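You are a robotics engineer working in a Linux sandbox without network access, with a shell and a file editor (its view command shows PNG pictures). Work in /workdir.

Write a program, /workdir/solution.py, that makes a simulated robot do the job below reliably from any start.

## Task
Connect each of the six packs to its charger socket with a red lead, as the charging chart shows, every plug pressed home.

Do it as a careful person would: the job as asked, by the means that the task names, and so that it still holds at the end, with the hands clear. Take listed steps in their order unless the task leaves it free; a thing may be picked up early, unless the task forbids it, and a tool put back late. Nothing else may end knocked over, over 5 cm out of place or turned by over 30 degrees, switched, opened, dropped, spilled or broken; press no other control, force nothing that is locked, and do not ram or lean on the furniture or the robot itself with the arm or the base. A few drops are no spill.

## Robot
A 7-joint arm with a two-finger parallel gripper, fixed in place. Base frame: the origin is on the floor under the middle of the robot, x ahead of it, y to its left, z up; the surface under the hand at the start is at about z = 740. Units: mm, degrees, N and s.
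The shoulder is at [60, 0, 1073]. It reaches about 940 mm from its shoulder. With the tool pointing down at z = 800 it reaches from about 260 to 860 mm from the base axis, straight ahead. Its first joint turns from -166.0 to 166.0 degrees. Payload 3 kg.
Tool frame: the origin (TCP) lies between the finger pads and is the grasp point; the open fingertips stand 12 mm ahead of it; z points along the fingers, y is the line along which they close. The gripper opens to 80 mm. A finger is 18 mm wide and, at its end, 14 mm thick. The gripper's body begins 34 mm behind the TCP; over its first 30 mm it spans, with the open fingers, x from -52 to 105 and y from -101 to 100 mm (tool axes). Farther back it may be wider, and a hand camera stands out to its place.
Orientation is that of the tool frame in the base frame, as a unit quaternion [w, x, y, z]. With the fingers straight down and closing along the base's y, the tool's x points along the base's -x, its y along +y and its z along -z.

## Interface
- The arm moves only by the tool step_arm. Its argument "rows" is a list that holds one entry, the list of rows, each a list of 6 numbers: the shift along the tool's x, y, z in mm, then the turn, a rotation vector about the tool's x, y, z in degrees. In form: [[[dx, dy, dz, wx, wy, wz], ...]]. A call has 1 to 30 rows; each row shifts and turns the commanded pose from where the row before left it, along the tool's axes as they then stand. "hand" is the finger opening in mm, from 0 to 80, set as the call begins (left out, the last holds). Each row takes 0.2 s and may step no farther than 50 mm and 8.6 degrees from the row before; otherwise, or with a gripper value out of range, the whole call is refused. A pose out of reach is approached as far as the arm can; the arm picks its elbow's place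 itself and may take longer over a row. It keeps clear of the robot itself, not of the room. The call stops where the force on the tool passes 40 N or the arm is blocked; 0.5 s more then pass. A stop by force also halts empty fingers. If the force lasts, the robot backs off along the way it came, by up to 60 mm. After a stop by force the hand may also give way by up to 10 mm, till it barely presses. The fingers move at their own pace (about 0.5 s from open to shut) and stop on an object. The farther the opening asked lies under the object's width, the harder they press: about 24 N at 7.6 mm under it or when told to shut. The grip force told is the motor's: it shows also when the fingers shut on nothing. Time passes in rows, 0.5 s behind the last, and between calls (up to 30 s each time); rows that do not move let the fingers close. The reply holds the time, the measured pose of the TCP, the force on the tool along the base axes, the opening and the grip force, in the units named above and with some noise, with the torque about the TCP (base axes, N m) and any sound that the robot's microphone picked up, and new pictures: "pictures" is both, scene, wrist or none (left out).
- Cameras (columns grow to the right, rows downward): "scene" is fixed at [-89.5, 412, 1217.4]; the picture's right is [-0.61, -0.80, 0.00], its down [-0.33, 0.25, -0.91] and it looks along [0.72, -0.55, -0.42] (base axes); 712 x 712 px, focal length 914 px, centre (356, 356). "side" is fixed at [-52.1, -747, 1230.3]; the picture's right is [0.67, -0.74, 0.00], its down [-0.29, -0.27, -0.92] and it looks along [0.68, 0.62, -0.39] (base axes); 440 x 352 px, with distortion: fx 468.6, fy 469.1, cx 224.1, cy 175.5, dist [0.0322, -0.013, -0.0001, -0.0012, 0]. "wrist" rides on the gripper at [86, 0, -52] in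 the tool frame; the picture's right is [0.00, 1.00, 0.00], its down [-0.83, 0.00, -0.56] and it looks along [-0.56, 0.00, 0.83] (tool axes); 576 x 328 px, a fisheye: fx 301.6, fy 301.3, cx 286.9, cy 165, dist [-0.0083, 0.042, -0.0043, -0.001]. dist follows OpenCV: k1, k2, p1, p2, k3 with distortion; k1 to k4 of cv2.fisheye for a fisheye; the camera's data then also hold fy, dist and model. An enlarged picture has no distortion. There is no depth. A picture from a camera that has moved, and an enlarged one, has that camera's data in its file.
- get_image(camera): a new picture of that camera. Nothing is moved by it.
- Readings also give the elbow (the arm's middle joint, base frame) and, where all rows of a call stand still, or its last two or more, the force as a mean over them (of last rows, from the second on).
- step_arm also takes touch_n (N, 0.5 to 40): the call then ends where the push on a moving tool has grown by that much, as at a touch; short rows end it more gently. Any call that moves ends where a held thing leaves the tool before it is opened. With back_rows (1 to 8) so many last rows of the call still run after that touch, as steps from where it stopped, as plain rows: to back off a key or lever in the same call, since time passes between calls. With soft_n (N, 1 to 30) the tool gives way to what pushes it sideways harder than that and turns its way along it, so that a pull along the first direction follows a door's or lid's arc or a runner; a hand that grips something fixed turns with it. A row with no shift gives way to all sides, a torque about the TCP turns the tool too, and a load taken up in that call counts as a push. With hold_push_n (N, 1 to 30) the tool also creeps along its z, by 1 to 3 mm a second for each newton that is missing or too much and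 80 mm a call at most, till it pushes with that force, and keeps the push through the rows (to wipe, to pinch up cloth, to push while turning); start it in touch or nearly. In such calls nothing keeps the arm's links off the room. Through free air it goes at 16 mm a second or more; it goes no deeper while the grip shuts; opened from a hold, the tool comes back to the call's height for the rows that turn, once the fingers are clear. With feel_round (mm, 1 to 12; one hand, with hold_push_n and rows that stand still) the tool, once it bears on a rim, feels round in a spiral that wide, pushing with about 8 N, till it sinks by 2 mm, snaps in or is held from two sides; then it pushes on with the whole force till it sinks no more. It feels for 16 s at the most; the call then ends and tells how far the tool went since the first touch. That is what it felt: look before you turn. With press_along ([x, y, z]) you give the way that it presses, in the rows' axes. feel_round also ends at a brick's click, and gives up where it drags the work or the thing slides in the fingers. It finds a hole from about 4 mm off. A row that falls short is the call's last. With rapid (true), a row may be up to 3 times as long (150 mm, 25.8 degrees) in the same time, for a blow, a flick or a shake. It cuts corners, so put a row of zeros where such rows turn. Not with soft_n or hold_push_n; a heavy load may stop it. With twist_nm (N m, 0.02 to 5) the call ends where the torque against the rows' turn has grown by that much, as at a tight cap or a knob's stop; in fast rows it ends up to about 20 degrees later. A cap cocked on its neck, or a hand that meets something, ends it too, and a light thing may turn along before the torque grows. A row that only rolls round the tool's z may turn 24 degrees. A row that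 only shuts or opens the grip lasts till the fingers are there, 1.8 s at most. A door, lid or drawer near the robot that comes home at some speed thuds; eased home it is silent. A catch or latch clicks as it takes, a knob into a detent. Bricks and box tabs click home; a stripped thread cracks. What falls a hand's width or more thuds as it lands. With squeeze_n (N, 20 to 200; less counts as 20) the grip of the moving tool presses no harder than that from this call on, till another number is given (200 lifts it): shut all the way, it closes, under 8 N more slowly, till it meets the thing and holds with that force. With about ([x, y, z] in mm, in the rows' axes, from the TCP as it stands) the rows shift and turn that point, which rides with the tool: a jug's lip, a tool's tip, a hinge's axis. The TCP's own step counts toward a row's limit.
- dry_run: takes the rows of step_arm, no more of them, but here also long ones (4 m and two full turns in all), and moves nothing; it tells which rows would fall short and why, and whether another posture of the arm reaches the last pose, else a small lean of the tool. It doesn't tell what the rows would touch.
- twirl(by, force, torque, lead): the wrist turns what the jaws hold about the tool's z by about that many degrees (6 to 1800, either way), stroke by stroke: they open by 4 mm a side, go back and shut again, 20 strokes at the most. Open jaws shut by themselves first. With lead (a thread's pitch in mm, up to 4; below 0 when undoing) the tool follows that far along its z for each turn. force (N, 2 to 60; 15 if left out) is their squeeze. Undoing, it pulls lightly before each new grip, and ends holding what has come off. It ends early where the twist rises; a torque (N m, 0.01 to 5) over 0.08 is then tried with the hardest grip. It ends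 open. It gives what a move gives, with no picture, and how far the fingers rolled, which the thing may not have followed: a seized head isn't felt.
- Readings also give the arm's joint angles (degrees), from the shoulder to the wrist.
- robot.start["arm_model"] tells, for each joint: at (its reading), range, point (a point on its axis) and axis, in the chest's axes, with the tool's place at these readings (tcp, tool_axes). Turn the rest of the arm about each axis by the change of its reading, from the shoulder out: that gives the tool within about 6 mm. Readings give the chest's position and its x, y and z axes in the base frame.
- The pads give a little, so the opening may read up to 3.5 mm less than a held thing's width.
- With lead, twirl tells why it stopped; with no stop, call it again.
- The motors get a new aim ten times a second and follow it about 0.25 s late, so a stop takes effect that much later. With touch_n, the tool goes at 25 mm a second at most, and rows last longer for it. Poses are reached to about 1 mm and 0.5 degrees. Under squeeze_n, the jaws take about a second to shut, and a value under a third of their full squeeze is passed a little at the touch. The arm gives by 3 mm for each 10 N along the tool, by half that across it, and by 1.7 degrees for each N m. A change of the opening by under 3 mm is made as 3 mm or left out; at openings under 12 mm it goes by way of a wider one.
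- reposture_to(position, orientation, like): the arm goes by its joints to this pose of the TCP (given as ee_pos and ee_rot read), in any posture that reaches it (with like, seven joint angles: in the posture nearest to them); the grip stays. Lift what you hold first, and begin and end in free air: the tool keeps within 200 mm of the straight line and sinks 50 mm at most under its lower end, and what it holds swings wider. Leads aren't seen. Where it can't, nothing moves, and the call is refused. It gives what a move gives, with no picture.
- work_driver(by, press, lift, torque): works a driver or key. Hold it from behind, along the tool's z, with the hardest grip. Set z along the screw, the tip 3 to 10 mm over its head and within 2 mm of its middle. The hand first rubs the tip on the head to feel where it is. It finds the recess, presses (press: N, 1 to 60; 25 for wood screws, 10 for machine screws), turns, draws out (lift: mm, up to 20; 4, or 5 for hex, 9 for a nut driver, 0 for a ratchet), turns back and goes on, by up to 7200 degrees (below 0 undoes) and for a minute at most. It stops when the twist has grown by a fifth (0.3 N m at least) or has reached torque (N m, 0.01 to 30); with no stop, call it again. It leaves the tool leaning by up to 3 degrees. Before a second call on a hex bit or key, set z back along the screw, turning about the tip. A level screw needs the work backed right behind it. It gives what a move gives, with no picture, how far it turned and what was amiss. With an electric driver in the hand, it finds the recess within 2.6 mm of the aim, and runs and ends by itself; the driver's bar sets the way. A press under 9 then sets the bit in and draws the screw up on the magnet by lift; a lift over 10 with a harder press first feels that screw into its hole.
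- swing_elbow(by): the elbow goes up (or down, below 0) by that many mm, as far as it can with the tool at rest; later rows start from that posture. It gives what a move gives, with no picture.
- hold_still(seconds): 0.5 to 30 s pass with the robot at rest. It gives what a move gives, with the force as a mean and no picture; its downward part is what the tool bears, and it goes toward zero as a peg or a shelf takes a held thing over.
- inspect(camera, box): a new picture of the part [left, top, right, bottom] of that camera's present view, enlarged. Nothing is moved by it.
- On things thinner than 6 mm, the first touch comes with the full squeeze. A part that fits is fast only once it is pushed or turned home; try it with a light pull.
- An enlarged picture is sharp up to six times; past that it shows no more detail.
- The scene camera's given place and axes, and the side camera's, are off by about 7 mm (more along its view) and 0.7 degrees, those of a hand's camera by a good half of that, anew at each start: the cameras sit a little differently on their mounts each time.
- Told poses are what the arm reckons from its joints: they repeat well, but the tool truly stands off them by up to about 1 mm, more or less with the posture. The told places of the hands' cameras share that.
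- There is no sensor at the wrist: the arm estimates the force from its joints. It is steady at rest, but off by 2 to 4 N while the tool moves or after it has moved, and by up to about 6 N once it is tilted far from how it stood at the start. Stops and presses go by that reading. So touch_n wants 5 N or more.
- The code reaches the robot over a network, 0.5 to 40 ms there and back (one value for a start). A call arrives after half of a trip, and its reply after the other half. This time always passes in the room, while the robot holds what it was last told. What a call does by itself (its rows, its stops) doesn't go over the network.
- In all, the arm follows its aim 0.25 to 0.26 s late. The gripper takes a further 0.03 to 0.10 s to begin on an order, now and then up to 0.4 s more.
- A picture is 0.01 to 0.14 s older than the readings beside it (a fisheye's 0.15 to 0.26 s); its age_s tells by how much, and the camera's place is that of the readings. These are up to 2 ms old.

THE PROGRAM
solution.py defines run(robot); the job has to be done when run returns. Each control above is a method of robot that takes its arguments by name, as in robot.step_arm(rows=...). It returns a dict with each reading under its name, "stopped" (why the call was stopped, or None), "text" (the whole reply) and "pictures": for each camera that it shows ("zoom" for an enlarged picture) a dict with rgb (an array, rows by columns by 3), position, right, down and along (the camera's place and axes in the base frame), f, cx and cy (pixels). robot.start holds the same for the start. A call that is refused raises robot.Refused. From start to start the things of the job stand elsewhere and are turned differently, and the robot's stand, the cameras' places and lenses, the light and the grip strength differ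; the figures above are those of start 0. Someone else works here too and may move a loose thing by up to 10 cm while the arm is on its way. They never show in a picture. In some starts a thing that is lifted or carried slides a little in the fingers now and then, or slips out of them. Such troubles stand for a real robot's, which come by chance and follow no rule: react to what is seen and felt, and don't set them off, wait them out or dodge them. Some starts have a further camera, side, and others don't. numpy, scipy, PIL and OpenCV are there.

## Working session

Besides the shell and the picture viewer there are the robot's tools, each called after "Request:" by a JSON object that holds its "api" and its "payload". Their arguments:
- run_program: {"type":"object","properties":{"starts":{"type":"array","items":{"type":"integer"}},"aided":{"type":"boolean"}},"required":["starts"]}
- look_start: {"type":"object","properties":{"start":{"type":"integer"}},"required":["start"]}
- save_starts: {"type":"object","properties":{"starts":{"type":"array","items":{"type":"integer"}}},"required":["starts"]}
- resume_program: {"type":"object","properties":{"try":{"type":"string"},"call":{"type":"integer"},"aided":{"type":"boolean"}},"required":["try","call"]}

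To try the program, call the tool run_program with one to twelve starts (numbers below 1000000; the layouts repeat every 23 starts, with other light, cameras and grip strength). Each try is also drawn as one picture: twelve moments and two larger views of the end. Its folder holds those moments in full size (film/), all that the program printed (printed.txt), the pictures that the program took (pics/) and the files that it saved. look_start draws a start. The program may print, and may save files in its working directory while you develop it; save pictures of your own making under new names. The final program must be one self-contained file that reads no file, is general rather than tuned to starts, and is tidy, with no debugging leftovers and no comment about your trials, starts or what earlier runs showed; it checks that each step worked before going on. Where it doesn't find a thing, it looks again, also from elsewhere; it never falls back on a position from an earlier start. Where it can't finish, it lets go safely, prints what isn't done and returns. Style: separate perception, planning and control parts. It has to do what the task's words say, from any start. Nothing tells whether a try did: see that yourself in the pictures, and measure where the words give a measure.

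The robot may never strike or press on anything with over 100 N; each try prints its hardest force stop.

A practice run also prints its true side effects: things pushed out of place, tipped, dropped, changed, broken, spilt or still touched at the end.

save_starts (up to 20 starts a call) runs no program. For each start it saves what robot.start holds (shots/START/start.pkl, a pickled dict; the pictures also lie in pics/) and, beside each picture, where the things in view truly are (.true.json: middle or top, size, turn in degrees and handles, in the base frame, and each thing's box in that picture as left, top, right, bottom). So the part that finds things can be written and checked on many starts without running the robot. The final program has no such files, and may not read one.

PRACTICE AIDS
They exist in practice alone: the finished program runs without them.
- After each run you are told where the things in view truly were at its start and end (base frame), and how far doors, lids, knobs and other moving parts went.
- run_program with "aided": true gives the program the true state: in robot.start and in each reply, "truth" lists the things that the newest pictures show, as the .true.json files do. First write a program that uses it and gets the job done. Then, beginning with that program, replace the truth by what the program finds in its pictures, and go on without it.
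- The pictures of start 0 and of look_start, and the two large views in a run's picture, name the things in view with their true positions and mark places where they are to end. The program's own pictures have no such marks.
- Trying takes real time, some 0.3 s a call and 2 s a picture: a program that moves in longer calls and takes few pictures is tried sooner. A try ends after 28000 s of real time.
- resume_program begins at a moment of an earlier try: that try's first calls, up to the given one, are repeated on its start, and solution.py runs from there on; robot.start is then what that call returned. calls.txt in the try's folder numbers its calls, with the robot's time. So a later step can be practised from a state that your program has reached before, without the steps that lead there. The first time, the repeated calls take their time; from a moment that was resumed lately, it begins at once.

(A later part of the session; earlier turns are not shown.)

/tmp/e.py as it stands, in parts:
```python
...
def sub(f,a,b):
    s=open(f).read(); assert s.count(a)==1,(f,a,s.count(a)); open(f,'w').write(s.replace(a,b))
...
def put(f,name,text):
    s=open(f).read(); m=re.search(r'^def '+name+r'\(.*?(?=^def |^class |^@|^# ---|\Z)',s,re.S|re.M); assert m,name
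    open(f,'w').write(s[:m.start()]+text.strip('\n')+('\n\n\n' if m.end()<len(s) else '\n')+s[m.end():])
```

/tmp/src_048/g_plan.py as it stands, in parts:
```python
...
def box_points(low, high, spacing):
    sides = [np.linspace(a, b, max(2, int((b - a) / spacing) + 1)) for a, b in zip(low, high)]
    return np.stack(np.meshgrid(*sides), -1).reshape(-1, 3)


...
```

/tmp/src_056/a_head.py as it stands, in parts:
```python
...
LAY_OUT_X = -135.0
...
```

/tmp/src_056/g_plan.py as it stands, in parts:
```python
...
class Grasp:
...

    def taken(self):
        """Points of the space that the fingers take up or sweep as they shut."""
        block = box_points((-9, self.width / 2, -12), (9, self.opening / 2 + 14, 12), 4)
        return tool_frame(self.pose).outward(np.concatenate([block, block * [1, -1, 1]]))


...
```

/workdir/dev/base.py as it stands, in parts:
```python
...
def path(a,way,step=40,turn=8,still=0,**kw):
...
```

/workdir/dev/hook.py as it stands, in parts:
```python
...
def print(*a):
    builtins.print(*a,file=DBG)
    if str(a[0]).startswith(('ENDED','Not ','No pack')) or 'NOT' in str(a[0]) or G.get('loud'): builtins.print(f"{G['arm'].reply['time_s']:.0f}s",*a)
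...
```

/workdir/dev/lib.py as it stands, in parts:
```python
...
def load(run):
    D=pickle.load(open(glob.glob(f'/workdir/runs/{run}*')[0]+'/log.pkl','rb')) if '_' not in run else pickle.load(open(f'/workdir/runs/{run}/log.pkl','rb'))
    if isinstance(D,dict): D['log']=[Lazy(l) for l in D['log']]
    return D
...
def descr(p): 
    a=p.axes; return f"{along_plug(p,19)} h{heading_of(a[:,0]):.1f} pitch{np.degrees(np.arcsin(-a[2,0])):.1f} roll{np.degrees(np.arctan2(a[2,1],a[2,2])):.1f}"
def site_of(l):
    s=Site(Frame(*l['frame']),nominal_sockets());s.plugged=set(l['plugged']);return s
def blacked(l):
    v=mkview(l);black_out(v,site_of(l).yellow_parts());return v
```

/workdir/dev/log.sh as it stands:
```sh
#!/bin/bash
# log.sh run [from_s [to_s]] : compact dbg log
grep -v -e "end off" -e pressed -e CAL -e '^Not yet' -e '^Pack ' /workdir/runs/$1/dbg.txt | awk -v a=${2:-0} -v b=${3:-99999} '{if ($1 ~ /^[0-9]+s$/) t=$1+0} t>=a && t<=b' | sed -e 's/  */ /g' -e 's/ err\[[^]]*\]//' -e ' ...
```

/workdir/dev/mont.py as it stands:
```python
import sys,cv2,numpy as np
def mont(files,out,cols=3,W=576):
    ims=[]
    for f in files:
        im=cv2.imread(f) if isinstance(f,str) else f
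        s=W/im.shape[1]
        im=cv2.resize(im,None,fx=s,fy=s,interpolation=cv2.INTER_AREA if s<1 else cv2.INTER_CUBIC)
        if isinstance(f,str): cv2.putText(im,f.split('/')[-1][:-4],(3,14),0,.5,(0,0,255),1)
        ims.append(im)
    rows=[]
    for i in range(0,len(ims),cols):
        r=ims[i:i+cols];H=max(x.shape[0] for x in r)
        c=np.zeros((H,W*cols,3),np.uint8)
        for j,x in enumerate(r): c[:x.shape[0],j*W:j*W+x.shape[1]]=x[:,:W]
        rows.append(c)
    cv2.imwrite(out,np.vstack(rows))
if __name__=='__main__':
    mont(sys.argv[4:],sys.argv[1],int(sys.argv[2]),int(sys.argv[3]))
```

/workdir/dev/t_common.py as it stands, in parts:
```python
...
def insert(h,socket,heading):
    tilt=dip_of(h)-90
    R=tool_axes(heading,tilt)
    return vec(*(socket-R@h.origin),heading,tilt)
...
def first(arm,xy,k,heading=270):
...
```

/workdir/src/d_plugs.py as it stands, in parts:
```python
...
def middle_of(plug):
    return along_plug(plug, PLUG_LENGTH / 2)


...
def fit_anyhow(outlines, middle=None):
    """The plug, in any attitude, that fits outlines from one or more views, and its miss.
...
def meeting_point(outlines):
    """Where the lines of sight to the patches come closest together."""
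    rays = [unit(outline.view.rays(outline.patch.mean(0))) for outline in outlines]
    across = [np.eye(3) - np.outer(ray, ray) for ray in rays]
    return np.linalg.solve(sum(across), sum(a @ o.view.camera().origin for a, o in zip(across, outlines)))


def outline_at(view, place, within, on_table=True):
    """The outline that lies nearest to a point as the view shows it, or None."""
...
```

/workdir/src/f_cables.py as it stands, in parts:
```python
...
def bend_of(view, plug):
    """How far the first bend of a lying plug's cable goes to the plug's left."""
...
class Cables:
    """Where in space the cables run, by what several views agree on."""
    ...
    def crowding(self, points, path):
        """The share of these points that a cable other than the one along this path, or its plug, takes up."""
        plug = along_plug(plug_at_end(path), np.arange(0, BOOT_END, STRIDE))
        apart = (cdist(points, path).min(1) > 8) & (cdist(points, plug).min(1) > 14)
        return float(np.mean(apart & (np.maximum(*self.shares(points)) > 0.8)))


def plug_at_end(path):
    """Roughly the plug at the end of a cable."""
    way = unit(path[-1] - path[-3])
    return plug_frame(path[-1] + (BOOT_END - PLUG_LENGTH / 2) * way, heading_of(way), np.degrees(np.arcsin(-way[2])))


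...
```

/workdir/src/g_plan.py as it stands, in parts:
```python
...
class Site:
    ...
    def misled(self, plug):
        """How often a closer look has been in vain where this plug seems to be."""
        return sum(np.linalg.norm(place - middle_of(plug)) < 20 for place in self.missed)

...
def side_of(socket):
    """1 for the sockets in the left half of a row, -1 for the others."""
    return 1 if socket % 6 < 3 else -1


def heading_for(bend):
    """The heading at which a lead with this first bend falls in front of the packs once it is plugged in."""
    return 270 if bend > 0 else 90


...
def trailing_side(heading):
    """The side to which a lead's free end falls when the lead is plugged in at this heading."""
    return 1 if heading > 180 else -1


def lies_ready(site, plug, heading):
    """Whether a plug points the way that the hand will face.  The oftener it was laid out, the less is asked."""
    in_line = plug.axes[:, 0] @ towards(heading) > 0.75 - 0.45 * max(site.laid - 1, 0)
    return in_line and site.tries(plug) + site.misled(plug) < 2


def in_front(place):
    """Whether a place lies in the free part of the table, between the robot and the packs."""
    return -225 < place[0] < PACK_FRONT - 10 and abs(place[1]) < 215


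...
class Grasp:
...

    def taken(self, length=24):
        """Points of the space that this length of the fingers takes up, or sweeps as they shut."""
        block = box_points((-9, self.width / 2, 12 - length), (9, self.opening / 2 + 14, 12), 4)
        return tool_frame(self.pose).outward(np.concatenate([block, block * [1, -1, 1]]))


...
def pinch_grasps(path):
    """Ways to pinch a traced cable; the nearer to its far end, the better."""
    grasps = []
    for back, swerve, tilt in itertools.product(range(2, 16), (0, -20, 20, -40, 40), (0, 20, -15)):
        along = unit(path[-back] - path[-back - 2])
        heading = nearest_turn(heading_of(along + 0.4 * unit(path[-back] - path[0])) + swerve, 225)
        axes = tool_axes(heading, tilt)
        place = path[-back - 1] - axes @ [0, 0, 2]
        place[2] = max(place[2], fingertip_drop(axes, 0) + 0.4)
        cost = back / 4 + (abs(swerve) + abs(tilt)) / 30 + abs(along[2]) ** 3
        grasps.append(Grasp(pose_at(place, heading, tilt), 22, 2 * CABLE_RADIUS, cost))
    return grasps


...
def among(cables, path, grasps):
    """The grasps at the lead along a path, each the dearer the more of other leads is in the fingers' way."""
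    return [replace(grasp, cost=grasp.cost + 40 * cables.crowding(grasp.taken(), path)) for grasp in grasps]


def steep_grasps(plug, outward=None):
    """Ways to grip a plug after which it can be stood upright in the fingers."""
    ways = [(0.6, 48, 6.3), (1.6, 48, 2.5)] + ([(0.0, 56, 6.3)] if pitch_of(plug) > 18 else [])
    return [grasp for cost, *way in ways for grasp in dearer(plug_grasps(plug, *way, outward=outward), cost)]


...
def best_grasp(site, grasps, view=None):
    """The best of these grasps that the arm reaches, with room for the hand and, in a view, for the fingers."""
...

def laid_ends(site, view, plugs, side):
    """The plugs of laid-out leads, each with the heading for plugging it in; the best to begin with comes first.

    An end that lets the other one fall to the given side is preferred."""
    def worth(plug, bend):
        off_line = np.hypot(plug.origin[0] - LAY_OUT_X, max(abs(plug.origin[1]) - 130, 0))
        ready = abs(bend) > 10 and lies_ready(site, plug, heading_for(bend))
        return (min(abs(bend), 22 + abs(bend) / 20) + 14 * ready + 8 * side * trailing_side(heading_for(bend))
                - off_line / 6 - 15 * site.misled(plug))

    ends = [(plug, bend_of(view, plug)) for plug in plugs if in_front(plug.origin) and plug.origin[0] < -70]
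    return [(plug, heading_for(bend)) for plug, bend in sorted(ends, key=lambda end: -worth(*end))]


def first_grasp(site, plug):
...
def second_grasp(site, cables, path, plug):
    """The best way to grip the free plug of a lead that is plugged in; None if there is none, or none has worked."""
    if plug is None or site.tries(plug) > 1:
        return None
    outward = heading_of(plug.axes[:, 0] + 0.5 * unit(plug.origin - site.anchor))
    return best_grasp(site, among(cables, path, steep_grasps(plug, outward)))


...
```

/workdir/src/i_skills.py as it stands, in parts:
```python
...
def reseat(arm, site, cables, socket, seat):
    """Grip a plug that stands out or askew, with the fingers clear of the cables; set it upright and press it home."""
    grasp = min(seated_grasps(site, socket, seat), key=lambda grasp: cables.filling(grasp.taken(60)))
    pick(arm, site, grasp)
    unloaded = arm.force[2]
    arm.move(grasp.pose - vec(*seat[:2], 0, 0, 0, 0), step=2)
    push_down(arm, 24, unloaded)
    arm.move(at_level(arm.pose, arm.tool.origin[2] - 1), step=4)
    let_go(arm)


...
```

View /workdir/v/a.png

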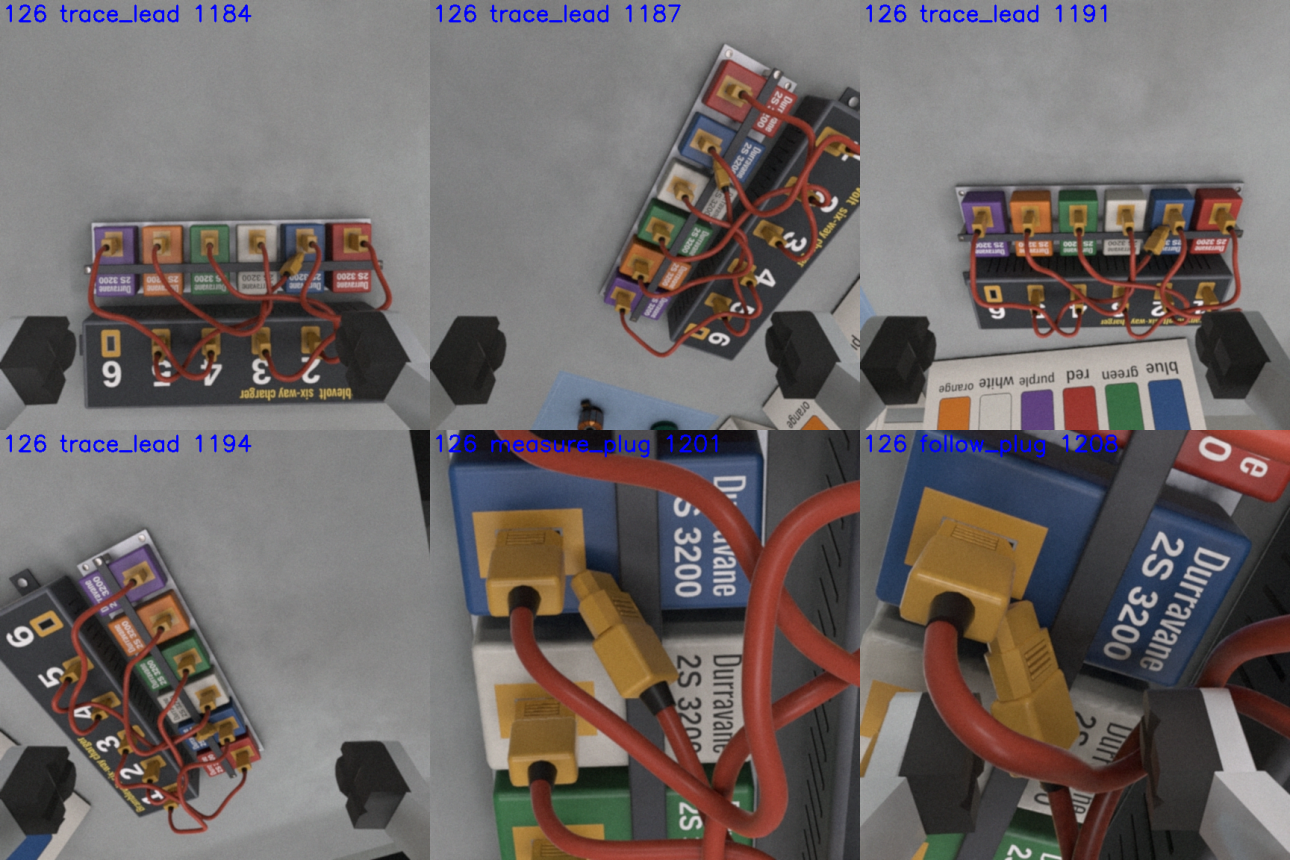

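```bash
cd /workdir; cat src/f_cables.py; cat dev/hook.py
```

```text
# ---------------------------------------------------------------------------
# Perception: the leads
# ---------------------------------------------------------------------------

def behind_station(view, points):
    """Whether the lines of sight to these points meet the station."""
    pixels = view.project(points)
    return np.any([box_distance(view.at_height(pixels, z), STATION_BOXES) < 2 for z in (4, 12, 20, 33, 51)], axis=0)


def resting_place(view, pixel):
    """Where a plug that shows at a pixel is, if it rests on the table or on the station."""
    points = view.at_height(pixel, np.arange(71.0, 4.0, -2.0)[:, None])
    on_station = box_distance(points, STATION_BOXES[:5]) < PLUG_THICKNESS / 2
    return points[np.argmax(on_station) if on_station.any() else -1]


def loose_plugs(view):
    """The plugs that are in no socket, as well as one view tells."""
    plugs = []
    for outline in yellow_outlines(view, view.camera().origin[2]):
        place = resting_place(view, outline.patch.mean(0))
        if place[0] > WORK_REACH[0] or abs(place[1]) > WORK_REACH[1]:
            continue
        if place[2] > PLUG_THICKNESS:
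            plug, miss = fit_anyhow([outline], place)
        else:
            plug, miss = fit_lying(outline)
            if miss > 0.45 or outline.boot_seen(plug) < 0.65:
                standing, its_miss = fit_anyhow([outline])
                if standing.axes[2, 0] < -0.25 and its_miss < 0.7 * miss:
                    plug, miss = standing, its_miss
        if miss < 0.9 and outline.boot_seen(plug) > 0.5 + miss / 9:
            plugs.append(plug)
    return plugs


def cable_stretches(view):
    """Nearly straight stretches of the cables that lie on the table.

    Each is its middle, its heading, and a level frame for how its lead lies as a whole."""
    xs, ys = np.arange(-WORK_REACH[0], WORK_REACH[0]), np.arange(-WORK_REACH[1], WORK_REACH[1])
    grid = np.stack(np.broadcast_arrays(xs[:, None], ys, CABLE_RADIUS), -1)
    red = redness(view.colours(grid)) > 0.5
    depth = ndimage.distance_transform_edt(red)
    ridge = (depth >= 1.9) & (depth > ndimage.maximum_filter(depth, 3) - 0.5)
    ridge &= ndimage.maximum_filter(depth, 13) < 4.2
    stretches = []
    for patch in blobs(red, 1):
        cells = tuple(patch.astype(int).T[::-1])
        points = grid[cells][ridge[cells]]
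        if np.hypot(*np.ptp(patch, axis=0)) < 60 or len(points) < 15:
            continue
        lead = level_frame(*points.mean(0), heading_of(np.linalg.eigh(np.cov(points.T))[1][:, -1]))
        points = points[~behind_station(view, points)]
        for point in points:
            near = points[np.linalg.norm(points - point, axis=1) < 13]
            if len(near) < 15 or any(np.linalg.norm(point - taken) < 10 for taken, *_ in stretches[-40:]):
                continue
            spread, axes = np.linalg.eigh(np.cov(near[:, :2].T))
            if spread[1] > 40 and spread[0] < 2.5:
                stretches.append((near.mean(0), heading_of(axes[:, 1]), lead))
    return stretches


def clutter(view, points):
    """The share of these points of the table on which something lies."""
    colours = view.colours(points)
    dark = colours.max(-1) < 0.4 * np.median(view.rgb[::8, ::8, 1])
    hue, saturation = hue_saturation(colours)
    coloured = saturation > np.where(abs(hue - 210) < 25, 0.55, 0.3)
    return float(np.mean((dark | coloured) & ~behind_station(view, points)))


def bend_of(view, plug):
    """How far the first bend of a lying plug's cable goes to the plug's left."""
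    place, heading = along_plug(plug, BOOT_END), heading_of(-plug.axes[:, 0])
    place[2] = CABLE_RADIUS + 1
    for _ in range(9):
        swerves = np.arange(-40, 41, 5)
        ways = np.array([towards(heading + swerve) for swerve in swerves])
        red = redness(view.colours(place + np.arange(3, 14)[:, None, None] * ways)).sum(0)
        heading += swerves[np.argmax(ndimage.uniform_filter1d(red, 3) - abs(swerves) / 100)]
        place = place + 6 * towards(heading)
    return np.cross(plug.axes[:, 0], place - plug.origin)[2]


def hidden_by_station(view, points):
    """Whether the packs or the charger stand between the camera and each of the points."""
    low, high = np.moveaxis(np.array(SOLID_BOXES, float), 1, 0)
    starts = points[..., None, :]
    rays = view.camera().origin - starts + 1e-9
    first, second = (low - starts) / rays, (high - starts) / rays
    return (np.maximum(np.minimum(first, second).max(-1), 0) < np.maximum(first, second).min(-1)).any(-1)


def colour_votes(view):
    """Three layers: red, yellow, and what tells anything, being neither the fingers nor a broad red thing."""
    per_mm = view.focal / view.camera().origin[2]
    rgb = cv2.GaussianBlur(view.rgb, (0, 0), 0.7)
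    red = redness(rgb)
    covered = cv2.morphologyEx((red > 0.5).astype(np.uint8), cv2.MORPH_OPEN, np.ones((int(16 * per_mm),) * 2))
    for side in (-1, 1):
        finger = view.project(view.tool.outward(box_points((-11, 38 * side, -34), (11, 58 * side, 13), 99)))
        cv2.fillConvexPoly(covered, cv2.convexHull(finger.round().astype(np.int32)), 1)
    layers = np.dstack([red, yellowness(rgb), np.ones_like(red)]) * (1 - covered[..., None])
    return cv2.GaussianBlur(layers, (0, 0), 0.9 * per_mm)


class Cables:
    """Where in space the cables run, by what several views agree on."""

    def __init__(self, views):
        self.views = views
        self.layers = [colour_votes(view) for view in views]

    def shares(self, points):
        """For each point the shares of the views that show it red, and yellow."""
        votes = sum(sample(layers, view.project(points)) * ~hidden_by_station(view, points)[..., None]
                    for view, layers in zip(self.views, self.layers))
        doubt = np.maximum(2.5 - votes[..., 2], 0)
        return ((votes[..., k] + doubt / 2) / (votes[..., 2] + doubt) for k in (0, 1))

    def follow(self, plug):
        """Points, a stride apart, along the cable from a plug's boot, and whether they clearly lead to another plug."""
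        bends = [(0, 0)] + [(bend, about) for bend in (10, 21, 34) for about in range(0, 360, 45)]
        turns = np.array([turn([about, 0, 0]) @ turn([0, 0, bend]) @ turn([-about, 0, 0]) for bend, about in bends])
        stiffness = np.array([(bend / 60) ** 2 for bend, _ in bends])
        paths, axes, scores = along_plug(plug, BOOT_END)[None, None], plug.axes[None], np.zeros(1)
        endings = []
        for length in np.arange(STRIDE, CABLE_LENGTH + 10, STRIDE):
            bent = axes[:, None] @ turns
            ends = paths[:, None, -1] - STRIDE * bent[..., 0]
            buried = (ends[..., 2] < 0) | (box_distance(ends, SOLID_BOXES) < 0)
            red, _ = self.shares(ends)
            worth = (scores[:, None] + 2 * (red - 1) - stiffness - 3 * buried).ravel()
            kept = best_of_each(np.c_[ends.reshape(-1, 3) / 2.5, bent[..., 0].reshape(-1, 3) * 2], np.argsort(-worth), 1)
            kept = best_of_each(ends.reshape(-1, 3) / 12, kept, 25)[:300]
            paths = np.concatenate([paths[kept // len(bends)], ends.reshape(-1, 1, 3)[kept]], 1)
            axes, scores = bent.reshape(-1, 3, 3)[kept], worth[kept]
            if length > CABLE_LENGTH - 10:
                _, yellow = self.shares(paths[:, None, -1] - np.arange(10, 30, 4)[:, None] * axes[:, None, :, 0])
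                final = scores + 12 * yellow.mean(1)
                endings.append((final.max(), yellow.mean(1)[np.argmax(final)], paths[np.argmax(final)]))
        score, yellow, path = max(endings, key=lambda ending: ending[0])
        return path, score > 0 and yellow > 0.55

    def filling(self, points):
        """The share of these points that cables take up."""
        red, _ = self.shares(points)
        return float(np.mean(ramp(red, 0.65, 0.85)))

    def crowding(self, points, path):
        """The share of these points that a cable other than the one along this path, or its plug, takes up."""
        plug = along_plug(plug_at_end(path), np.arange(0, BOOT_END, STRIDE))
        apart = (cdist(points, path).min(1) > 8) & (cdist(points, plug).min(1) > 14)
        return float(np.mean(apart & (np.maximum(*self.shares(points)) > 0.8)))


def plug_at_end(path):
    """Roughly the plug at the end of a cable."""
    way = unit(path[-1] - path[-3])
    return plug_frame(path[-1] + (BOOT_END - PLUG_LENGTH / 2) * way, heading_of(way), np.degrees(np.arcsin(-way[2])))


def best_of_each(cells, order, most):
    """Of indices in order of merit, those that are among the first few in their cell."""
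    keys = np.round(cells[order]) @ 512.0 ** np.arange(cells.shape[1])
    grouped = np.argsort(keys, kind="stable")
    ranks = np.arange(len(keys)) - np.searchsorted(keys[grouped], keys[grouped])
    return order[np.sort(grouped[ranks < most])]

# ---- dev hooks
import pickle, time, sys, traceback
LOG=[];G={};JOINTS=[]
import builtins
DBG=open('dbg.txt','w',buffering=1)
def show(*a): builtins.print(*a);builtins.print(*a,file=DBG)
def print(*a):
    builtins.print(*a,file=DBG)
    if str(a[0]).startswith(('ENDED','Not ','No pack')) or 'NOT' in str(a[0]) or G.get('loud'): builtins.print(f"{G['arm'].reply['time_s']:.0f}s",*a)
SCENES=True
np.set_printoptions(precision=1,suppress=True,linewidth=200)
_look=Arm.look
def look(self,size,at=(288,164)):
    v=_look(self,size,at)
    f=sys._getframe(1);tag=f.f_code.co_name
    k=1
    while tag in('look_at','view_of','<listcomp>'): k+=1;tag=sys._getframe(k).f_code.co_name
    LOG.append(dict(tag=tag,t=self.reply['time_s'],jpg=cv2.imencode('.png',np.clip(v.rgb,0,255).astype(np.uint8))[1],tool=(v.tool.origin,v.tool.axes),told=(v.told.origin,v.told.axes),f=v.focal,c=v.centre,mount=v.mount.copy(),frame=(self.frame.origin,self.frame.axes),gains=self.gains,opening=self.opening,plugged=sorted(G['site'].plugged) if 'site' in G else []))
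    G['arm']=self
    return v
Arm.look=look
def save(**extra):
    if 'site' in G: extra.update(sockets=G['site'].sockets)
    pickle.dump(dict(log=LOG,joints=JOINTS,**extra),open('log.pkl','wb'))
def descr(p): 
    a=p.axes; return f"{along_plug(p,19)} h{heading_of(a[:,0]):.0f} p{np.degrees(np.arcsin(-a[2,0])):.0f} r{np.degrees(np.arctan2(a[2,1],a[2,2])):.0f}"
def say(*a): print(f"{G['arm'].reply['time_s']:.0f}s",*a)
def aided(arm): return arm.robot.start.get('truth') is not None
def truths(arm):
    if not aided(arm): return []
    return [(arm.frame.inward(t['centre']),t.get('yaw'),t.get('tilt')) for t in arm.robot.get_image(camera='scene').get('truth') or [] if 'plug' in t['name']]
def near(arm,c):
    return ' '.join(f"err{c-p} tilt{t}" for p,y,t in truths(arm) if np.linalg.norm(p-c)<20)
def seats(arm):
    T=truths(arm);out=''
    for k in sorted(G['site'].plugged):
        c=along_plug(G['site'].plug_in(k),19)
        for p,y,t in T:
            if np.linalg.norm(p-c)<20: out+=f" {'pc'[k//6]}{k%6+1}:{(p-c)[2]:.1f}/{t}"
    return out
def scene(arm,tag='scene'):
    if not SCENES: return
    if 'cam' not in G: G['cam']=arm.robot.get_image(camera='scene')['pictures']['scene']
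    c=G['cam']
    P=arm.frame.outward(vec(0,np.clip(arm.tool.origin[1],-150,150)*0.5,60))-c['position']
    u=np.array([P@c['right'],P@c['down']])/(P@c['along'])*c['f']+[c['cx'],c['cy']]
    u=np.clip(u,200,510).astype(int).tolist()
    pic=arm.robot.inspect(camera='scene',box=[u[0]-200,u[1]-200,u[0]+200,u[1]+200])['pictures']['zoom']
    LOG.append(dict(tag=tag,t=arm.reply['time_s'],jpg=cv2.imencode('.png',pic['rgb'])[1]))
def wrap(name,after=None,before=None):
    f=globals()[name]
    def g(*a,**k):
        if before: before(*a,**k)
        try: r=f(*a,**k)
        except Trouble as t:
            if not getattr(t,'seen',0): t.seen=1;say('TROUBLE in',name,t,G['arm'].pose,G['arm'].opening,G['arm'].reply['joint angles'] if 'short' in str(t) else '');scene(G['arm'],'trouble')
            raise
        if after: after(r,*a,**k)
        return r
    globals()[name]=g
def _site(r,arm):
    G['site']=r;print('CAL=',(arm.mount.round(3).tolist(),arm.frame.origin.round(2).tolist(),round(heading_of(arm.frame.axes[:,0]),3),arm.gains.astype(float).round(4).tolist()),r.sockets[6:].mean(0))
wrap('measure_site',_site)
wrap('measure_plug',lambda r,arm,*a:say('plug',descr(r),near(arm,along_plug(r,19))))
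def _held(r,arm,reach):
    tr=''
    if not across_width(r) or G.get('tr'): tr=' '.join(f"TRUE{arm.tool.inward(p)-along_plug(r,19)}t{t}" for p,y,t in truths(arm) if np.linalg.norm(p-arm.tool.origin)<30)
    say(' held',r.origin,tr,f"felt{reach-reach_of(r):.1f}",f"{dip_of(r):.0f}",'W' if across_width(r) else 'T')
wrap('see_held',lambda r,arm,reach:say(' held UNCLEAR -1 ?') if r is None else _held(r,arm,reach))
wrap('pick',lambda g,arm,s,g0:say('pick',g.pose,'w',arm.opening,f"dz{arm.tool.origin[2]-g.pose[2]:.1f}",arm.reply['gripper_force']))
_pd=push_down
def push_down(arm,force,unl):
    z=_pd(arm,force,unl)
    if 'aim' in G: G['pk'].append(f"{force}:{z-G['aim'][2]:.1f}")
    if force==17 and z>G['aim'][2]-3: G['pk'].append(f"tool{arm.tool.origin-G['aim'][:3]} F{arm.force} M{vec(*arm.reply['moment'])@arm.frame.axes} "+' '.join(f"TRUE{p-G['sock']}t{t}" for p,y,t in truths(arm) if np.linalg.norm(p-arm.tool.origin)<30));scene(arm,'stuck')
    return z
def _pre(arm,aim,w): G['aim']=aim;G['pk']=[]
wrap('press_in',lambda r,arm,aim,w:print('   peck',r,*G['pk']),_pre)
wrap('press_home',None,lambda arm,held,s,h:G.update(sock=s))
wrap('check_plugs',lambda r,arm,site:say('CHECK',site.unseated,len(site.plugged),seats(arm)))
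wrap('reseat',lambda r,arm,site,c,k,s:(say('RESEAT',k,s,arm.sounds,seats(arm)),scene(arm,'reseat')))
wrap('swivel_pose',lambda r,arm,site,p:abs(r-next(swivel_poses(site,p))).sum()>1 and say('SWIVEL moved',r,p))
_send=Arm._send
def send(self,rows,end,**o):
    n=len(self.sounds);r=_send(self,rows,end,**o);G['arm']=self;JOINTS.append((self.reply['time_s'],sys._getframe(3).f_code.co_name,self.pose,self.reply['joint angles'],self.force,self.opening))
    if r and not ('touch_n' in o and 'force on the tool c' in str(r)): say('STOP',sys._getframe(2).f_code.co_name,sys._getframe(3).f_code.co_name,str(r)[:70],self.pose,self.force,self.opening)
    if set(self.sounds[n:])-{'snap'}: say('HEARD',self.sounds[n:],sys._getframe(2).f_code.co_name,sys._getframe(3).f_code.co_name,self.pose)
    return r
Arm._send=send
wrap('plug_into_pack',lambda r,arm,site,h,k,hd:(say(f'PACK {k+1}',seats(arm)),scene(arm,'pack')))
wrap('plug_into_charger',lambda r,arm,site,h,pl,c:(say(f'CHARGER {c-5}',seats(arm)),scene(arm,'charger')))
wrap('unplug',lambda r,arm,*a:(say('UNPLUGGED',arm.sounds,seats(arm)),scene(arm,'unplug')))
for n in ('lay_out','stand_up','take_loose_lead','fetch_lead','measure_held','finish_lead','begin_lead'): wrap(n)
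wrap('rake',lambda r,arm,site,p,e:(say('RAKED',p),scene(arm,'rake')))
def _traced(r,arm,site,pack):
    c,p=r;e=plug_at_end(p);G['path']=p;LOG[-1]['path']=p
    say('trace',len(c.views),len(p),descr(e),near(arm,along_plug(e,19)))
wrap('trace_lead',_traced)
wrap('measure_end',lambda r,arm,s,p:say('END none') if r is None else print('   end off',f"{cdist(along_plug(r,np.arange(BOOT_END-12,BOOT_END+12)),p[-1:]).min():.1f} {r.axes[:,0]@plug_at_end(p).axes[:,0]:.2f}"))
wrap('second_grasp',lambda r,site,c,p,plug:r is not None and c.crowding(r.taken(),p)>0 and print('   crowded',c.crowding(r.taken(),p)))
wrap('draw_forward',lambda r,arm,*a:(say('DRAWN',arm.pose),scene(arm,'drawn')))
_unwind=Arm.unwind
def unwind(self):
    j=self.reply['joint angles'];_unwind(self)
    if abs(self.reply['joint angles'][2])>35: say('UNWIND failed',j,self.reply['joint angles'],self.pose)
Arm.unwind=unwind
wrap('plug_near',lambda r,v,p:say('near none') if r is None else say('near',f"off{np.linalg.norm(along_plug(r,27)-along_plug(p,27)):.1f}",descr(r),near(G['arm'],along_plug(r,19))))
MOST_STEPS=26
_run=run
def run(robot):
    try:
        _run(robot)
    except Trouble as t: print('ENDED',t)
    finally:
        G['loud']=0
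        if 'site' in G: show('END',len(G['site'].plugged),G['site'].unseated,seats(G['arm']));G['truth']=truths(G['arm'])
        save(truth=G.get('truth'))
def resume(robot,cal,plugged=()):
    mount,origin,heading,gains=cal
    arm=Arm(robot);arm.mount=vec(*mount);arm.work_in(level_frame(*origin,heading));arm.gains=np.array(gains,np.float32)
    site=Site(arm.frame,nominal_sockets());site.plugged=set(plugged);G['resumed']=1;G.update(arm=arm,site=site);return arm,site
```

```bash
cd /workdir; for r in runs/05[5-8]_*; do echo -n "${r#runs/}: "; dev/log.sh ${r#runs/} | tr '\n' ' ' | grep -oP 'PACK \d|trace \d+ \d+ \[[^]]*\]' | awk '/PACK/{p=$2; getline; sub(/trace [0-9]+ [0-9]+ /,""); printf "p%s%s ", p, $0} END{print ""}'; done
```

```text
055_start69: p4[-56 -149 21] p3[-65 146 20] p1[-60 240 15] p2[-50 200 18] p6[-41 -252 17] p5[-50 47 21] 
055_start75: p4[-50 -154 14] p3[-79 139 18] p1[41 272 17] p2[-60 193 18] p6[-61 -246 16] p5[-44 50 18] 
055_start80: p3[-52 145 20] p1[112 261 19] p2[-115 152 22] p4[-53 -148 17] p6[-66 -244 17] p5[-63 44 16] 
055_start84: p3[-58 146 21] p1[-37 253 18] 
056_start101: p3[-65 144 19] p1[-17 266 15] p2[-66 195 18] p4[-48 -148 16] p6[59 -283 18] p5[-43 -203 17] 
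056_start102: p3[-42 150 15] p1[76 262 20] p4[-116 -86 6] p1[-70 244 21] p6[-66 -236 23] p5[-65 -196 23] p2[-65 -33 25] 
056_start105: 
056_start106: p3[-52 151 20] p1[-64 246 19] p2[-52 198 20] p4[-63 -145 17] p6[-61 -249 18] 
056_start108: p3[-64 146 19] p1[-60 248 21] p4[87 -175 24] p6[-13 -224 30] p5[-51 -192 19] p2[-65 -36 19] 
056_start111: p3[-75 142 20] p1[45 274 25] p2[-31 196 19] p4[-64 -149 21] p6[71 -270 20] p5[-64 -197 14] p2PACK 2 
056_start112: p3[-68 146 19] p1[-57 251 17] p2[-67 192 18] p4[-68 -142 21] p6[84 -265 17] p5[-67 -195 21] 
056_start113: p4[-62 -147 14] p6[-38 -253 17] p5[-46 -201 22] p3[29 179 17] p1[-23 234 20] p2[-65 192 17] 
056_start114: p4[-50 -150 16] p6[-37 -247 17] p3[-46 147 19] p1[-26 260 19] p2[-68 193 19] p5[-49 44 19] 
056_start84: p3[69 61 19] p3[-65 147 18] p1[48 275 21] p4[-36 -43 26] 
056_start93: p3[-31 150 19] p1[-39 254 19] p2[-40 181 20] p4[38 -183 26] p6[-57 -250 17] p5[-62 -197 14] 
056_start95: p4[-67 -143 18] p6[-72 -241 23] p5[-67 -195 15] p3[-54 146 18] p1[-57 250 20] 
057_start118: p4[-71 -141 13] p3[-66 145 17] p1[-60 248 18] p6[-59 -248 17] p2[-27 215 17] p5[-59 -197 22] 
057_start125: p3[-34 144 19] p4[-48 -150 22] p1[100 250 25] p6[-59 -244 17] p2[-73 186 21] p5[-57 -197 20] p6[65 -77 43] 
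057_start129: p3[-60 148 20] p4[-57 -148 17] p1[-71 241 20] p6[-67 -241 16] p2[-64 195 20] p5[-88 -149 17] 
057_start130: p3[-44 153 20] p4[-34 -142 20] p1[-47 251 18] p2[-18 203 17] p6[-70 -240 24] p5[-103 32 19] 
058_start115: p4[-61 -147 14] p3[-63 143 14] p1[-64 244 18] p6[-65 -244 15] p2[-60 198 17] p5[-52 -200 16] 
058_start117: p3[-53 149 19] p4[-51 -151 22] p1[-43 252 19] p6[-57 -248 16] p2[-51 200 19] p5[7 -217 15] 
058_start119: p4[-49 -148 18] p3[-61 150 19] p1[-57 251 18] p6[-59 -245 18] p2[23 216 21] p5[-45 -202 24] 
058_start120: p3[-65 145 19] p4[-26 -160 19] p6[-58 -249 22] p1[-61 248 20] p2[-11 205 20] p5[-51 -201 23] 
058_start121: p3[-80 141 18] p4[-62 -149 16] p1[-56 243 15] p6[-63 -246 23] p2[-65 194 19] p5[-47 49 21] 
058_start122: p3[-44 149 19] p4[-59 -145 21] p1[-67 243 18] p6[-63 -246 17] p2[-59 199 19] p5[-67 -196 16] 
058_start123: p3[68 172 24] p4[74 -172 21] p1[-65 231 19] p6[-37 -252 19] p2[-69 194 21] p5[-64 -196 16] 
058_start124: p3[-61 146 19] p4[-66 -148 18] p1[-24 268 17] p6[-63 -247 17] p2[-49 201 20] p5[-8 -103 40] 
058_start126: p3[-67 144 18] p4[-54 -150 23] p1[-55 244 21] p6[-63 -247 17] p2[-66 194 18] p5[22 57 53] 
058_start128: p3[-50 150 19] p4[-58 -145 17] p1[-50 245 19] p6[-60 -246 17] p2[-18 190 17] p5[-48 50 19] 
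058_start131: p3[-51 149 21] p4[-31 -133 21] p1[-47 247 20] p6[-56 -239 22] p2[-71 165 19] p5[-75 -189 24] 
058_start134: p3[-75 141 18] p4[-57 -147 23] p1[23 277 17] p6[88 -266 20] p2[-41 170 20] p5[-64 -194 14] 
```

```bash
cd /workdir; cat > dev/crowd.py <<'EOF'
exec(open('/workdir/dev/lib.py').read())
def case(run,t):
    D=load(run);L=D['log']
    k=min((i for i,l in enumerate(L) if 'path' in l),key=lambda i:abs(L[i]['t']-t))
    vs=[];i=k
    while L[i]['tag']=='trace_lead': vs.insert(0,blacked(L[i]));i-=1
    site=site_of(L[k]);path=L[k]['path'];cab=Cables(vs)
    site.anchor=site.sockets[np.argmin(np.linalg.norm(site.sockets-path[0],axis=1))]
    ms=[];i=k+1
    while L[i]['tag']=='measure_plug': ms.append(blacked(L[i]));i+=1
    rough=plug_at_end(path);mid=middle_of(rough)
    os_=[o for o in (outline_at(v,mid,26) for v in ms) if o is not None][-2:]
    plug=fit_anyhow(os_,meeting_point(os_))[0] if len(os_)==2 else None
    return site,cab,path,plug
if __name__=='__main__':
  for spec in sys.argv[1:]:
    run,t=spec.split(':');site,cab,path,plug=case(run,float(t))
    print(spec,plug and descr(plug))
    if plug is not None:
        g=second_grasp(site,cab,path,plug)
        if g: print('  grasp',g.pose,g.width,[round(cab.crowding(g.taken(n),path),4) for n in (24,40,60)], round(g.cost,2))
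    g=best_grasp(site,among(cab,path,pinch_grasps(path)))
    if g: print('  pinch',g.pose,[round(cab.crowding(g.taken(n),path),4) for n in (24,40,60)],round(g.cost,2))
EOF
python3 dev/crowd.py 058_start126:1194 058_start126:1290 058_start126:412 058_start124:1190 058_start121:1190 058_start128:1190 058_start123:150 058_start119:1000 058_start117:1200 058_start131:330 056_start84:150 057_start125:1400; dev/log.sh 058_start124 1100
```

```text
058_start126:1194 [22.13 57.59 50.42] h128.7 pitch43.4 roll90.1
  grasp [ 24.54  56.27  64.24 110.96  11.22   0.  ] 10.0 [0.0, 0.0212, 0.049] 0.89
  pinch [37.62 32.11 81.72 75.47  0.    0.  ] [0.0452, 0.0485, 0.0333] 3.83
058_start126:1290 [50.99 99.18 53.59] h92.2 pitch36.5 roll131.9
  grasp [ 46.73  94.71  65.91 121.64   7.67 -22.  ] 17.0 [0.0024, 0.0015, 0.0063] 3.04
  pinch [51.58 75.69 71.82 91.32  0.    0.  ] [0.0143, 0.0333, 0.0229] 2.83
058_start126:412 [-132.6     8.92   17.95] h-171.3 pitch42.1 roll90.1
  grasp [-129.78    9.48   31.8   186.36   13.85    0.  ] 10.0 [0.0024, 0.0015, 0.001] 0.57
  pinch [-111.11   11.96   38.83  175.98    0.      0.  ] [0.0, 0.0, 0.0] 0.83
058_start124:1190 [ -49.19 -104.37   12.64] h29.3 pitch9.0 roll142.4
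  pinch [ -74.52 -118.23   20.45   49.28    0.      0.  ] [0.0, 0.0, 0.0] 1.38
058_start121:1190 [-47.22  45.8   19.29] h116.1 pitch53.4 roll151.2
  grasp [-49.83  43.64  33.09 138.13   0.58 -12.  ] 17.0 [0.0, 0.0, 0.0] 0.93
  pinch [-39.91  11.11  52.09  92.83   0.     0.  ] [0.0, 0.0, 0.0] 1.55
058_start128:1190 [-47.77  50.15  18.64] h118.1 pitch52.7 roll-20.5
  grasp [-49.84  48.24  32.54 133.14   2.31 -12.  ] 17.0 [0.0, 0.0, 0.0] 0.66
  pinch [-40.63  15.62  53.2   89.42   0.     0.  ] [0.0, 0.0, 0.0] 1.62
058_start123:150 [ 70.82 173.09  19.33] h65.4 pitch47.5 roll29.7
  grasp [ 65.84 173.23  32.19  89.01   0.   -22.  ] 10.0 [0.0, 0.0, 0.0] 3.09
  pinch [ 57.89 148.01  48.3  378.22   0.     0.  ] [0.0024, 0.0015, 0.001] 2.48
058_start119:1000 [ 24.76 216.72  17.57] h79.8 pitch56.0 roll0.7
  grasp [ 24.33 217.31  31.71  85.95   0.     0.  ] 17.0 [0.0, 0.0, 0.0] 0.47
  pinch [ 19.93 198.4   46.49  91.3    0.     0.  ] [0.0, 0.0, 0.0] 1.57
058_start117:1200 [   8.92 -215.24   16.54] h-78.3 pitch49.0 roll13.4
  grasp [   6.48 -214.28   30.44  272.51    6.65   12.  ] 17.0 [0.0, 0.0, 0.0] 0.57
  pinch [   5.43 -197.26   39.02  280.76    0.      0.  ] [0.0, 0.0, 0.0] 0.81
058_start131:330 [ -30.61 -132.69   18.52] h-109.3 pitch54.8 roll-159.7
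  pinch [ -24.05 -111.26   48.58  260.72    0.      0.  ] [0.0, 0.0, 0.0] 1.12
056_start84:150 [67.73 57.45 20.85] h-126.1 pitch84.4 roll53.8
  pinch [71.67 50.67 68.24 76.22  0.    0.  ] [0.0, 0.0, 0.0] 1.87
057_start125:1400 [59.08 -3.43 49.38] h144.2 pitch77.1 roll72.8
  grasp [ 54.83  -1.1   63.29 135.76 -12.19 -12.  ] 10.0 [0.0524, 0.053, 0.0844] 5.84
  pinch [ 64.31 -10.18  84.98  88.23   0.     0.  ] [0.0595, 0.0788, 0.0625] 4.52
 d90 pk | 1122s PACK 5 p6:2.4/31 c2:0.3/5
1138s trace 4 45 [-8 -103 40] h88 p60 r0
1144s plug [-6 -108 45] h78 p59 r168 | 1154s pick [-10 -127 85 190 0 0] w 3
1169s DRAWN [-91 -168 175 225 -0 -0]
1184s trace 4 44 [-50 -105 5] h28 p25 r0
1193s plug [-49 -104 12] h30 p10 r142 | 1209s !pick the fingers did not sh
1229s trace 4 44 [-55 -88 -0] h38 p12 r0
1239s plug [-54 -87 6] h38 p0 r174
 crowded 0.004761904761904762
1255s near off1 [-55 -88 7] h44 p-11 r-7 | 1257s pick [-62 -91 19 53 46 -12] w 16 d35 d35 d71 d90 d102 d89 pk | 1326s CHARGER 6 c2:0.3/5
1348s CHECK {} 12 c2:0.3/5 | 1359s pick [-0 -125 53 180 0 0] w 9
1369s RESEAT 5 [0 0 0] [] c2:0.3/5 | 1378s pick [97 -75 71 90 0 0] w 16
1389s RESEAT 10 [0 0 0] [] c2:0.3/5
END 12 {} c2:0.3/5
```

```bash
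cd /workdir; cp -r src /tmp/src_058; cat dev/e.py; cat > /tmp/ed.py <<'EOF'
exec(open('/workdir/dev/e.py').read())
sub('g_plan','''def heading_for(bend):
    """The heading at which a lead with this first bend falls in front of the packs once it is plugged in."""
    return 270 if bend > 0 else 90
''','''def heading_for(site, bend):
    """The heading at which a lead with this first bend is to be plugged into a pack.

    Its free end has to fall outwards from a free pack, and had better fall to the front, which the bend decides."""
    side = 1 if bend > 0 else -1
    has_pack = any(side_of(pack) == side for pack in range(6) if pack not in site.plugged)
    return 180 + 90 * (side if has_pack else -side)
''')
sub('g_plan','''    def worth(plug, bend):
        off_line = np.hypot(plug.origin[0] - LAY_OUT_X, max(abs(plug.origin[1]) - 130, 0))
        ready = abs(bend) > 10 and lies_ready(site, plug, heading_for(bend))
        return (min(abs(bend), 22 + abs(bend) / 20) + 14 * ready + 8 * side * trailing_side(heading_for(bend))
                - off_line / 6 - 15 * site.misled(plug))
''','''    def worth(plug, bend):
        heading = heading_for(site, bend)
        forward = bend * trailing_side(heading)
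        off_line = np.hypot(plug.origin[0] - LAY_OUT_X, max(abs(plug.origin[1]) - 130, 0))
        ready = not 0 <= forward <= 10 and lies_ready(site, plug, heading)
        return (np.clip(forward, 10 * (forward < 0), 22 + abs(bend) / 20) + 14 * ready
                + 8 * side * trailing_side(heading) - off_line / 6 - 15 * site.misled(plug))
''')
sub('g_plan','[(plug, heading_for(bend)) for','[(plug, heading_for(site, bend)) for')
EOF
python3 /tmp/ed.py; grep -n "heading_for" src/*.py
```

```text
import re
def sub(f,a,b):
    s=open(f).read(); assert s.count(a)==1,(f,a,s.count(a)); open(f,'w').write(s.replace(a,b))
def cut(f,name):
    s=open(f).read(); m=re.search(r'^def '+name+r'\(.*?(?=^def |^class |^@|^# ---|\Z)',s,re.S|re.M); assert m,name
    open(f,'w').write(s[:m.start()]+s[m.end():])
def put(f,name,text):
    s=open(f).read(); m=re.search(r'^def '+name+r'\(.*?(?=^def |^class |^@|^# ---|\Z)',s,re.S|re.M); assert m,name
    open(f,'w').write(s[:m.start()]+text.strip('\n')+('\n\n\n' if m.end()<len(s) else '\n')+s[m.end():])
src/g_plan.py:95:def heading_for(bend):
src/g_plan.py:278:        ready = abs(bend) > 10 and lies_ready(site, plug, heading_for(bend))
src/g_plan.py:279:        return (min(abs(bend), 22 + abs(bend) / 20) + 14 * ready + 8 * side * trailing_side(heading_for(bend))
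src/g_plan.py:283:    return [(plug, heading_for(bend)) for plug, bend in sorted(ends, key=lambda end: -worth(*end))]Traceback (most recent call last):
  File "/tmp/ed.py", line 2, in <module>
    sub('g_plan','''def heading_for(bend):
    ~~~^^^^^^^^^^^^^^^^^^^^^^^^^^^^^^^^^^^
        """The heading at which a lead with this first bend falls in front of the packs once it is plugged in."""
        ^^^^^^^^^^^^^^^^^^^^^^^^^^^^^^^^^^^^^^^^^^^^^^^^^^^^^^^^^^^^^^^^^^^^^^^^^^^^^^^^^^^^^^^^^^^^^^^^^^^^^^^^^
    ...<7 lines>...
        return 180 + 90 * (side if has_pack else -side)
        ^^^^^^^^^^^^^^^^^^^^^^^^^^^^^^^^^^^^^^^^^^^^^^^
    ''')
    ^^^^
  File "<string>", line 3, in sub
FileNotFoundError: [Errno 2] No such file or directory: 'g_plan'
```

```bash
cd /workdir; cat > /tmp/ed.py <<'EOF'
exec(open('/workdir/dev/e.py').read())
G='/workdir/src/g_plan.py'
put(G,'heading_for','''def heading_for(site, bend):
    """The heading at which a lead with this first bend is to be plugged into a pack.

    Its free end has to fall outwards from a free pack, and had better fall to the front, which the bend decides."""
    side = 1 if bend > 0 else -1
    has_pack = any(side_of(pack) == side for pack in range(6) if pack not in site.plugged)
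    return 180 + 90 * (side if has_pack else -side)
''')
put(G,'laid_ends','''def laid_ends(site, view, plugs, side):
    """The plugs of laid-out leads, each with the heading for plugging it in; the best to begin with comes first.

    An end that lets the other one fall to the front and to the given side is preferred."""
    def worth(plug, bend):
        heading = heading_for(site, bend)
        forward = min(abs(bend), 22 + abs(bend) / 20) * (1 if bend * trailing_side(heading) > 0 else 0.5)
        ready = abs(bend) > 10 and lies_ready(site, plug, heading)
        off_line = np.hypot(plug.origin[0] - LAY_OUT_X, max(abs(plug.origin[1]) - 130, 0))
        return forward + 14 * ready + 8 * side * trailing_side(heading) - off_line / 6 - 15 * site.misled(plug)

    ends = [(plug, bend_of(view, plug)) for plug in plugs if in_front(plug.origin) and plug.origin[0] < -70]
    return [(plug, heading_for(site, bend)) for plug, bend in sorted(ends, key=lambda end: -worth(*end))]
''')
put(G,'among','''def among(cables, path, grasps, most=1.0):
    """The grasps at the lead along a path, each the dearer the more of other leads is in the fingers' way.

    Those with more than the given share of that way taken up are left out."""
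    shares = [cables.crowding(grasp.taken(), path) for grasp in grasps]
    return [replace(grasp, cost=grasp.cost + 100 * share) for grasp, share in zip(grasps, shares) if share <= most]
''')
sub(G,'''    def taken(self, length=24):
        """Points of the space that this length of the fingers takes up, or sweeps as they shut."""
        block = box_points((-9, self.width / 2, 12 - length), (9, self.opening / 2 + 14, 12), 4)''','''    def taken(self):
        """Points of the space that the fingers pass as they come down, or sweep as they shut."""
        block = box_points((-9, self.width / 2, -48), (9, self.opening / 2 + 14, 12), 4)''')
sub(G,'among(cables, path, steep_grasps(plug, outward)))','among(cables, path, steep_grasps(plug, outward), 0.022))')
sub(G,'itertools.product(range(2, 16), (0, -20','itertools.product(range(2, 19), (0, -20')
sub('/workdir/src/i_skills.py','grasp.taken(60)','grasp.taken()')
EOF
python3 /tmp/ed.py; sed -i 's/\[round(cab.crowding(g.taken(n),path),4) for n in (24,40,60)\]/round(cab.crowding(g.taken(),path),4)/' dev/crowd.py; time python3 dev/crowd.py 058_start126:1194 058_start126:1290 058_start126:1325  058_start126:412 058_start124:1138 058_start124:1229 058_start121:1190 058_start128:1190 058_start123:150 058_start119:1000  056_start84:150 057_start125:1400
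```

```text
058_start126:1194 [22.13 57.59 50.42] h128.7 pitch43.4 roll90.1
  pinch [ 65.24  10.91 107.56  95.54   0.     0.  ] 0.0094 4.2
058_start126:1290 [50.99 99.18 53.59] h92.2 pitch36.5 roll131.9
  grasp [ 46.73  94.71  65.91 121.64   7.67 -22.  ] 17.0 0.0063 3.57
  pinch [ 52.26  78.75  67.56 111.32 -15.     0.  ] 0.0042 3.59
058_start126:1325 [59.02 88.36 44.02] h79.6 pitch28.0 roll129.5
  pinch [44.67 28.12 87.64 91.09  0.    0.  ] 0.001 3.61
058_start126:412 [-132.6     8.92   17.95] h-171.3 pitch42.1 roll90.1
  grasp [-129.78    9.48   31.8   186.36   13.85    0.  ] 10.0 0.001 0.58
  pinch [-111.11   11.96   38.83  175.98    0.      0.  ] 0.0 0.83
058_start124:1138 [  -6.58 -108.65   45.84] h77.6 pitch59.2 roll167.6
  pinch [ -10.52 -127.92   85.3   190.79    0.      0.  ] 0.0 2.32
058_start124:1229 [-54.43 -87.49   6.81] h38.3 pitch0.0 roll173.8
  grasp [-62.85 -91.77  19.41  52.95  46.   -12.  ] 17.0 0.0021 1.7
  pinch [ -78.26 -106.5    14.75   57.88   20.      0.  ] 0.0 1.25
058_start121:1190 [-47.22  45.8   19.29] h116.1 pitch53.4 roll151.2
  grasp [-49.83  43.64  33.09 138.13   0.58 -12.  ] 17.0 0.0 0.93
  pinch [-39.91  11.11  52.09  92.83   0.     0.  ] 0.0 1.55
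058_start128:1190 [-47.77  50.15  18.64] h118.1 pitch52.7 roll-20.5
  grasp [-49.84  48.24  32.54 133.14   2.31 -12.  ] 17.0 0.0 0.66
  pinch [-40.63  15.62  53.2   89.42   0.     0.  ] 0.0 1.62
058_start123:150 [ 70.82 173.09  19.33] h65.4 pitch47.5 roll29.7
  grasp [ 65.84 173.23  32.19  89.01   0.   -22.  ] 10.0 0.0 3.09
  pinch [ 57.89 148.01  48.3  378.22   0.     0.  ] 0.001 2.49
058_start119:1000 [ 24.76 216.72  17.57] h79.8 pitch56.0 roll0.7
  grasp [ 24.33 217.31  31.71  85.95   0.     0.  ] 17.0 0.0 0.47
  pinch [ 19.93 198.4   46.49  91.3    0.     0.  ] 0.0 1.57
056_start84:150 [67.73 57.45 20.85] h-126.1 pitch84.4 roll53.8
  pinch [71.67 50.67 68.24 76.22  0.    0.  ] 0.0 1.87
057_start125:1400 [59.08 -3.43 49.38] h144.2 pitch77.1 roll72.8
  pinch [ 43.38 -51.02  93.28  73.9    0.     0.  ] 0.0448 8.01
real	0m22.093s
user	0m21.424s
sys	0m0.646s
```

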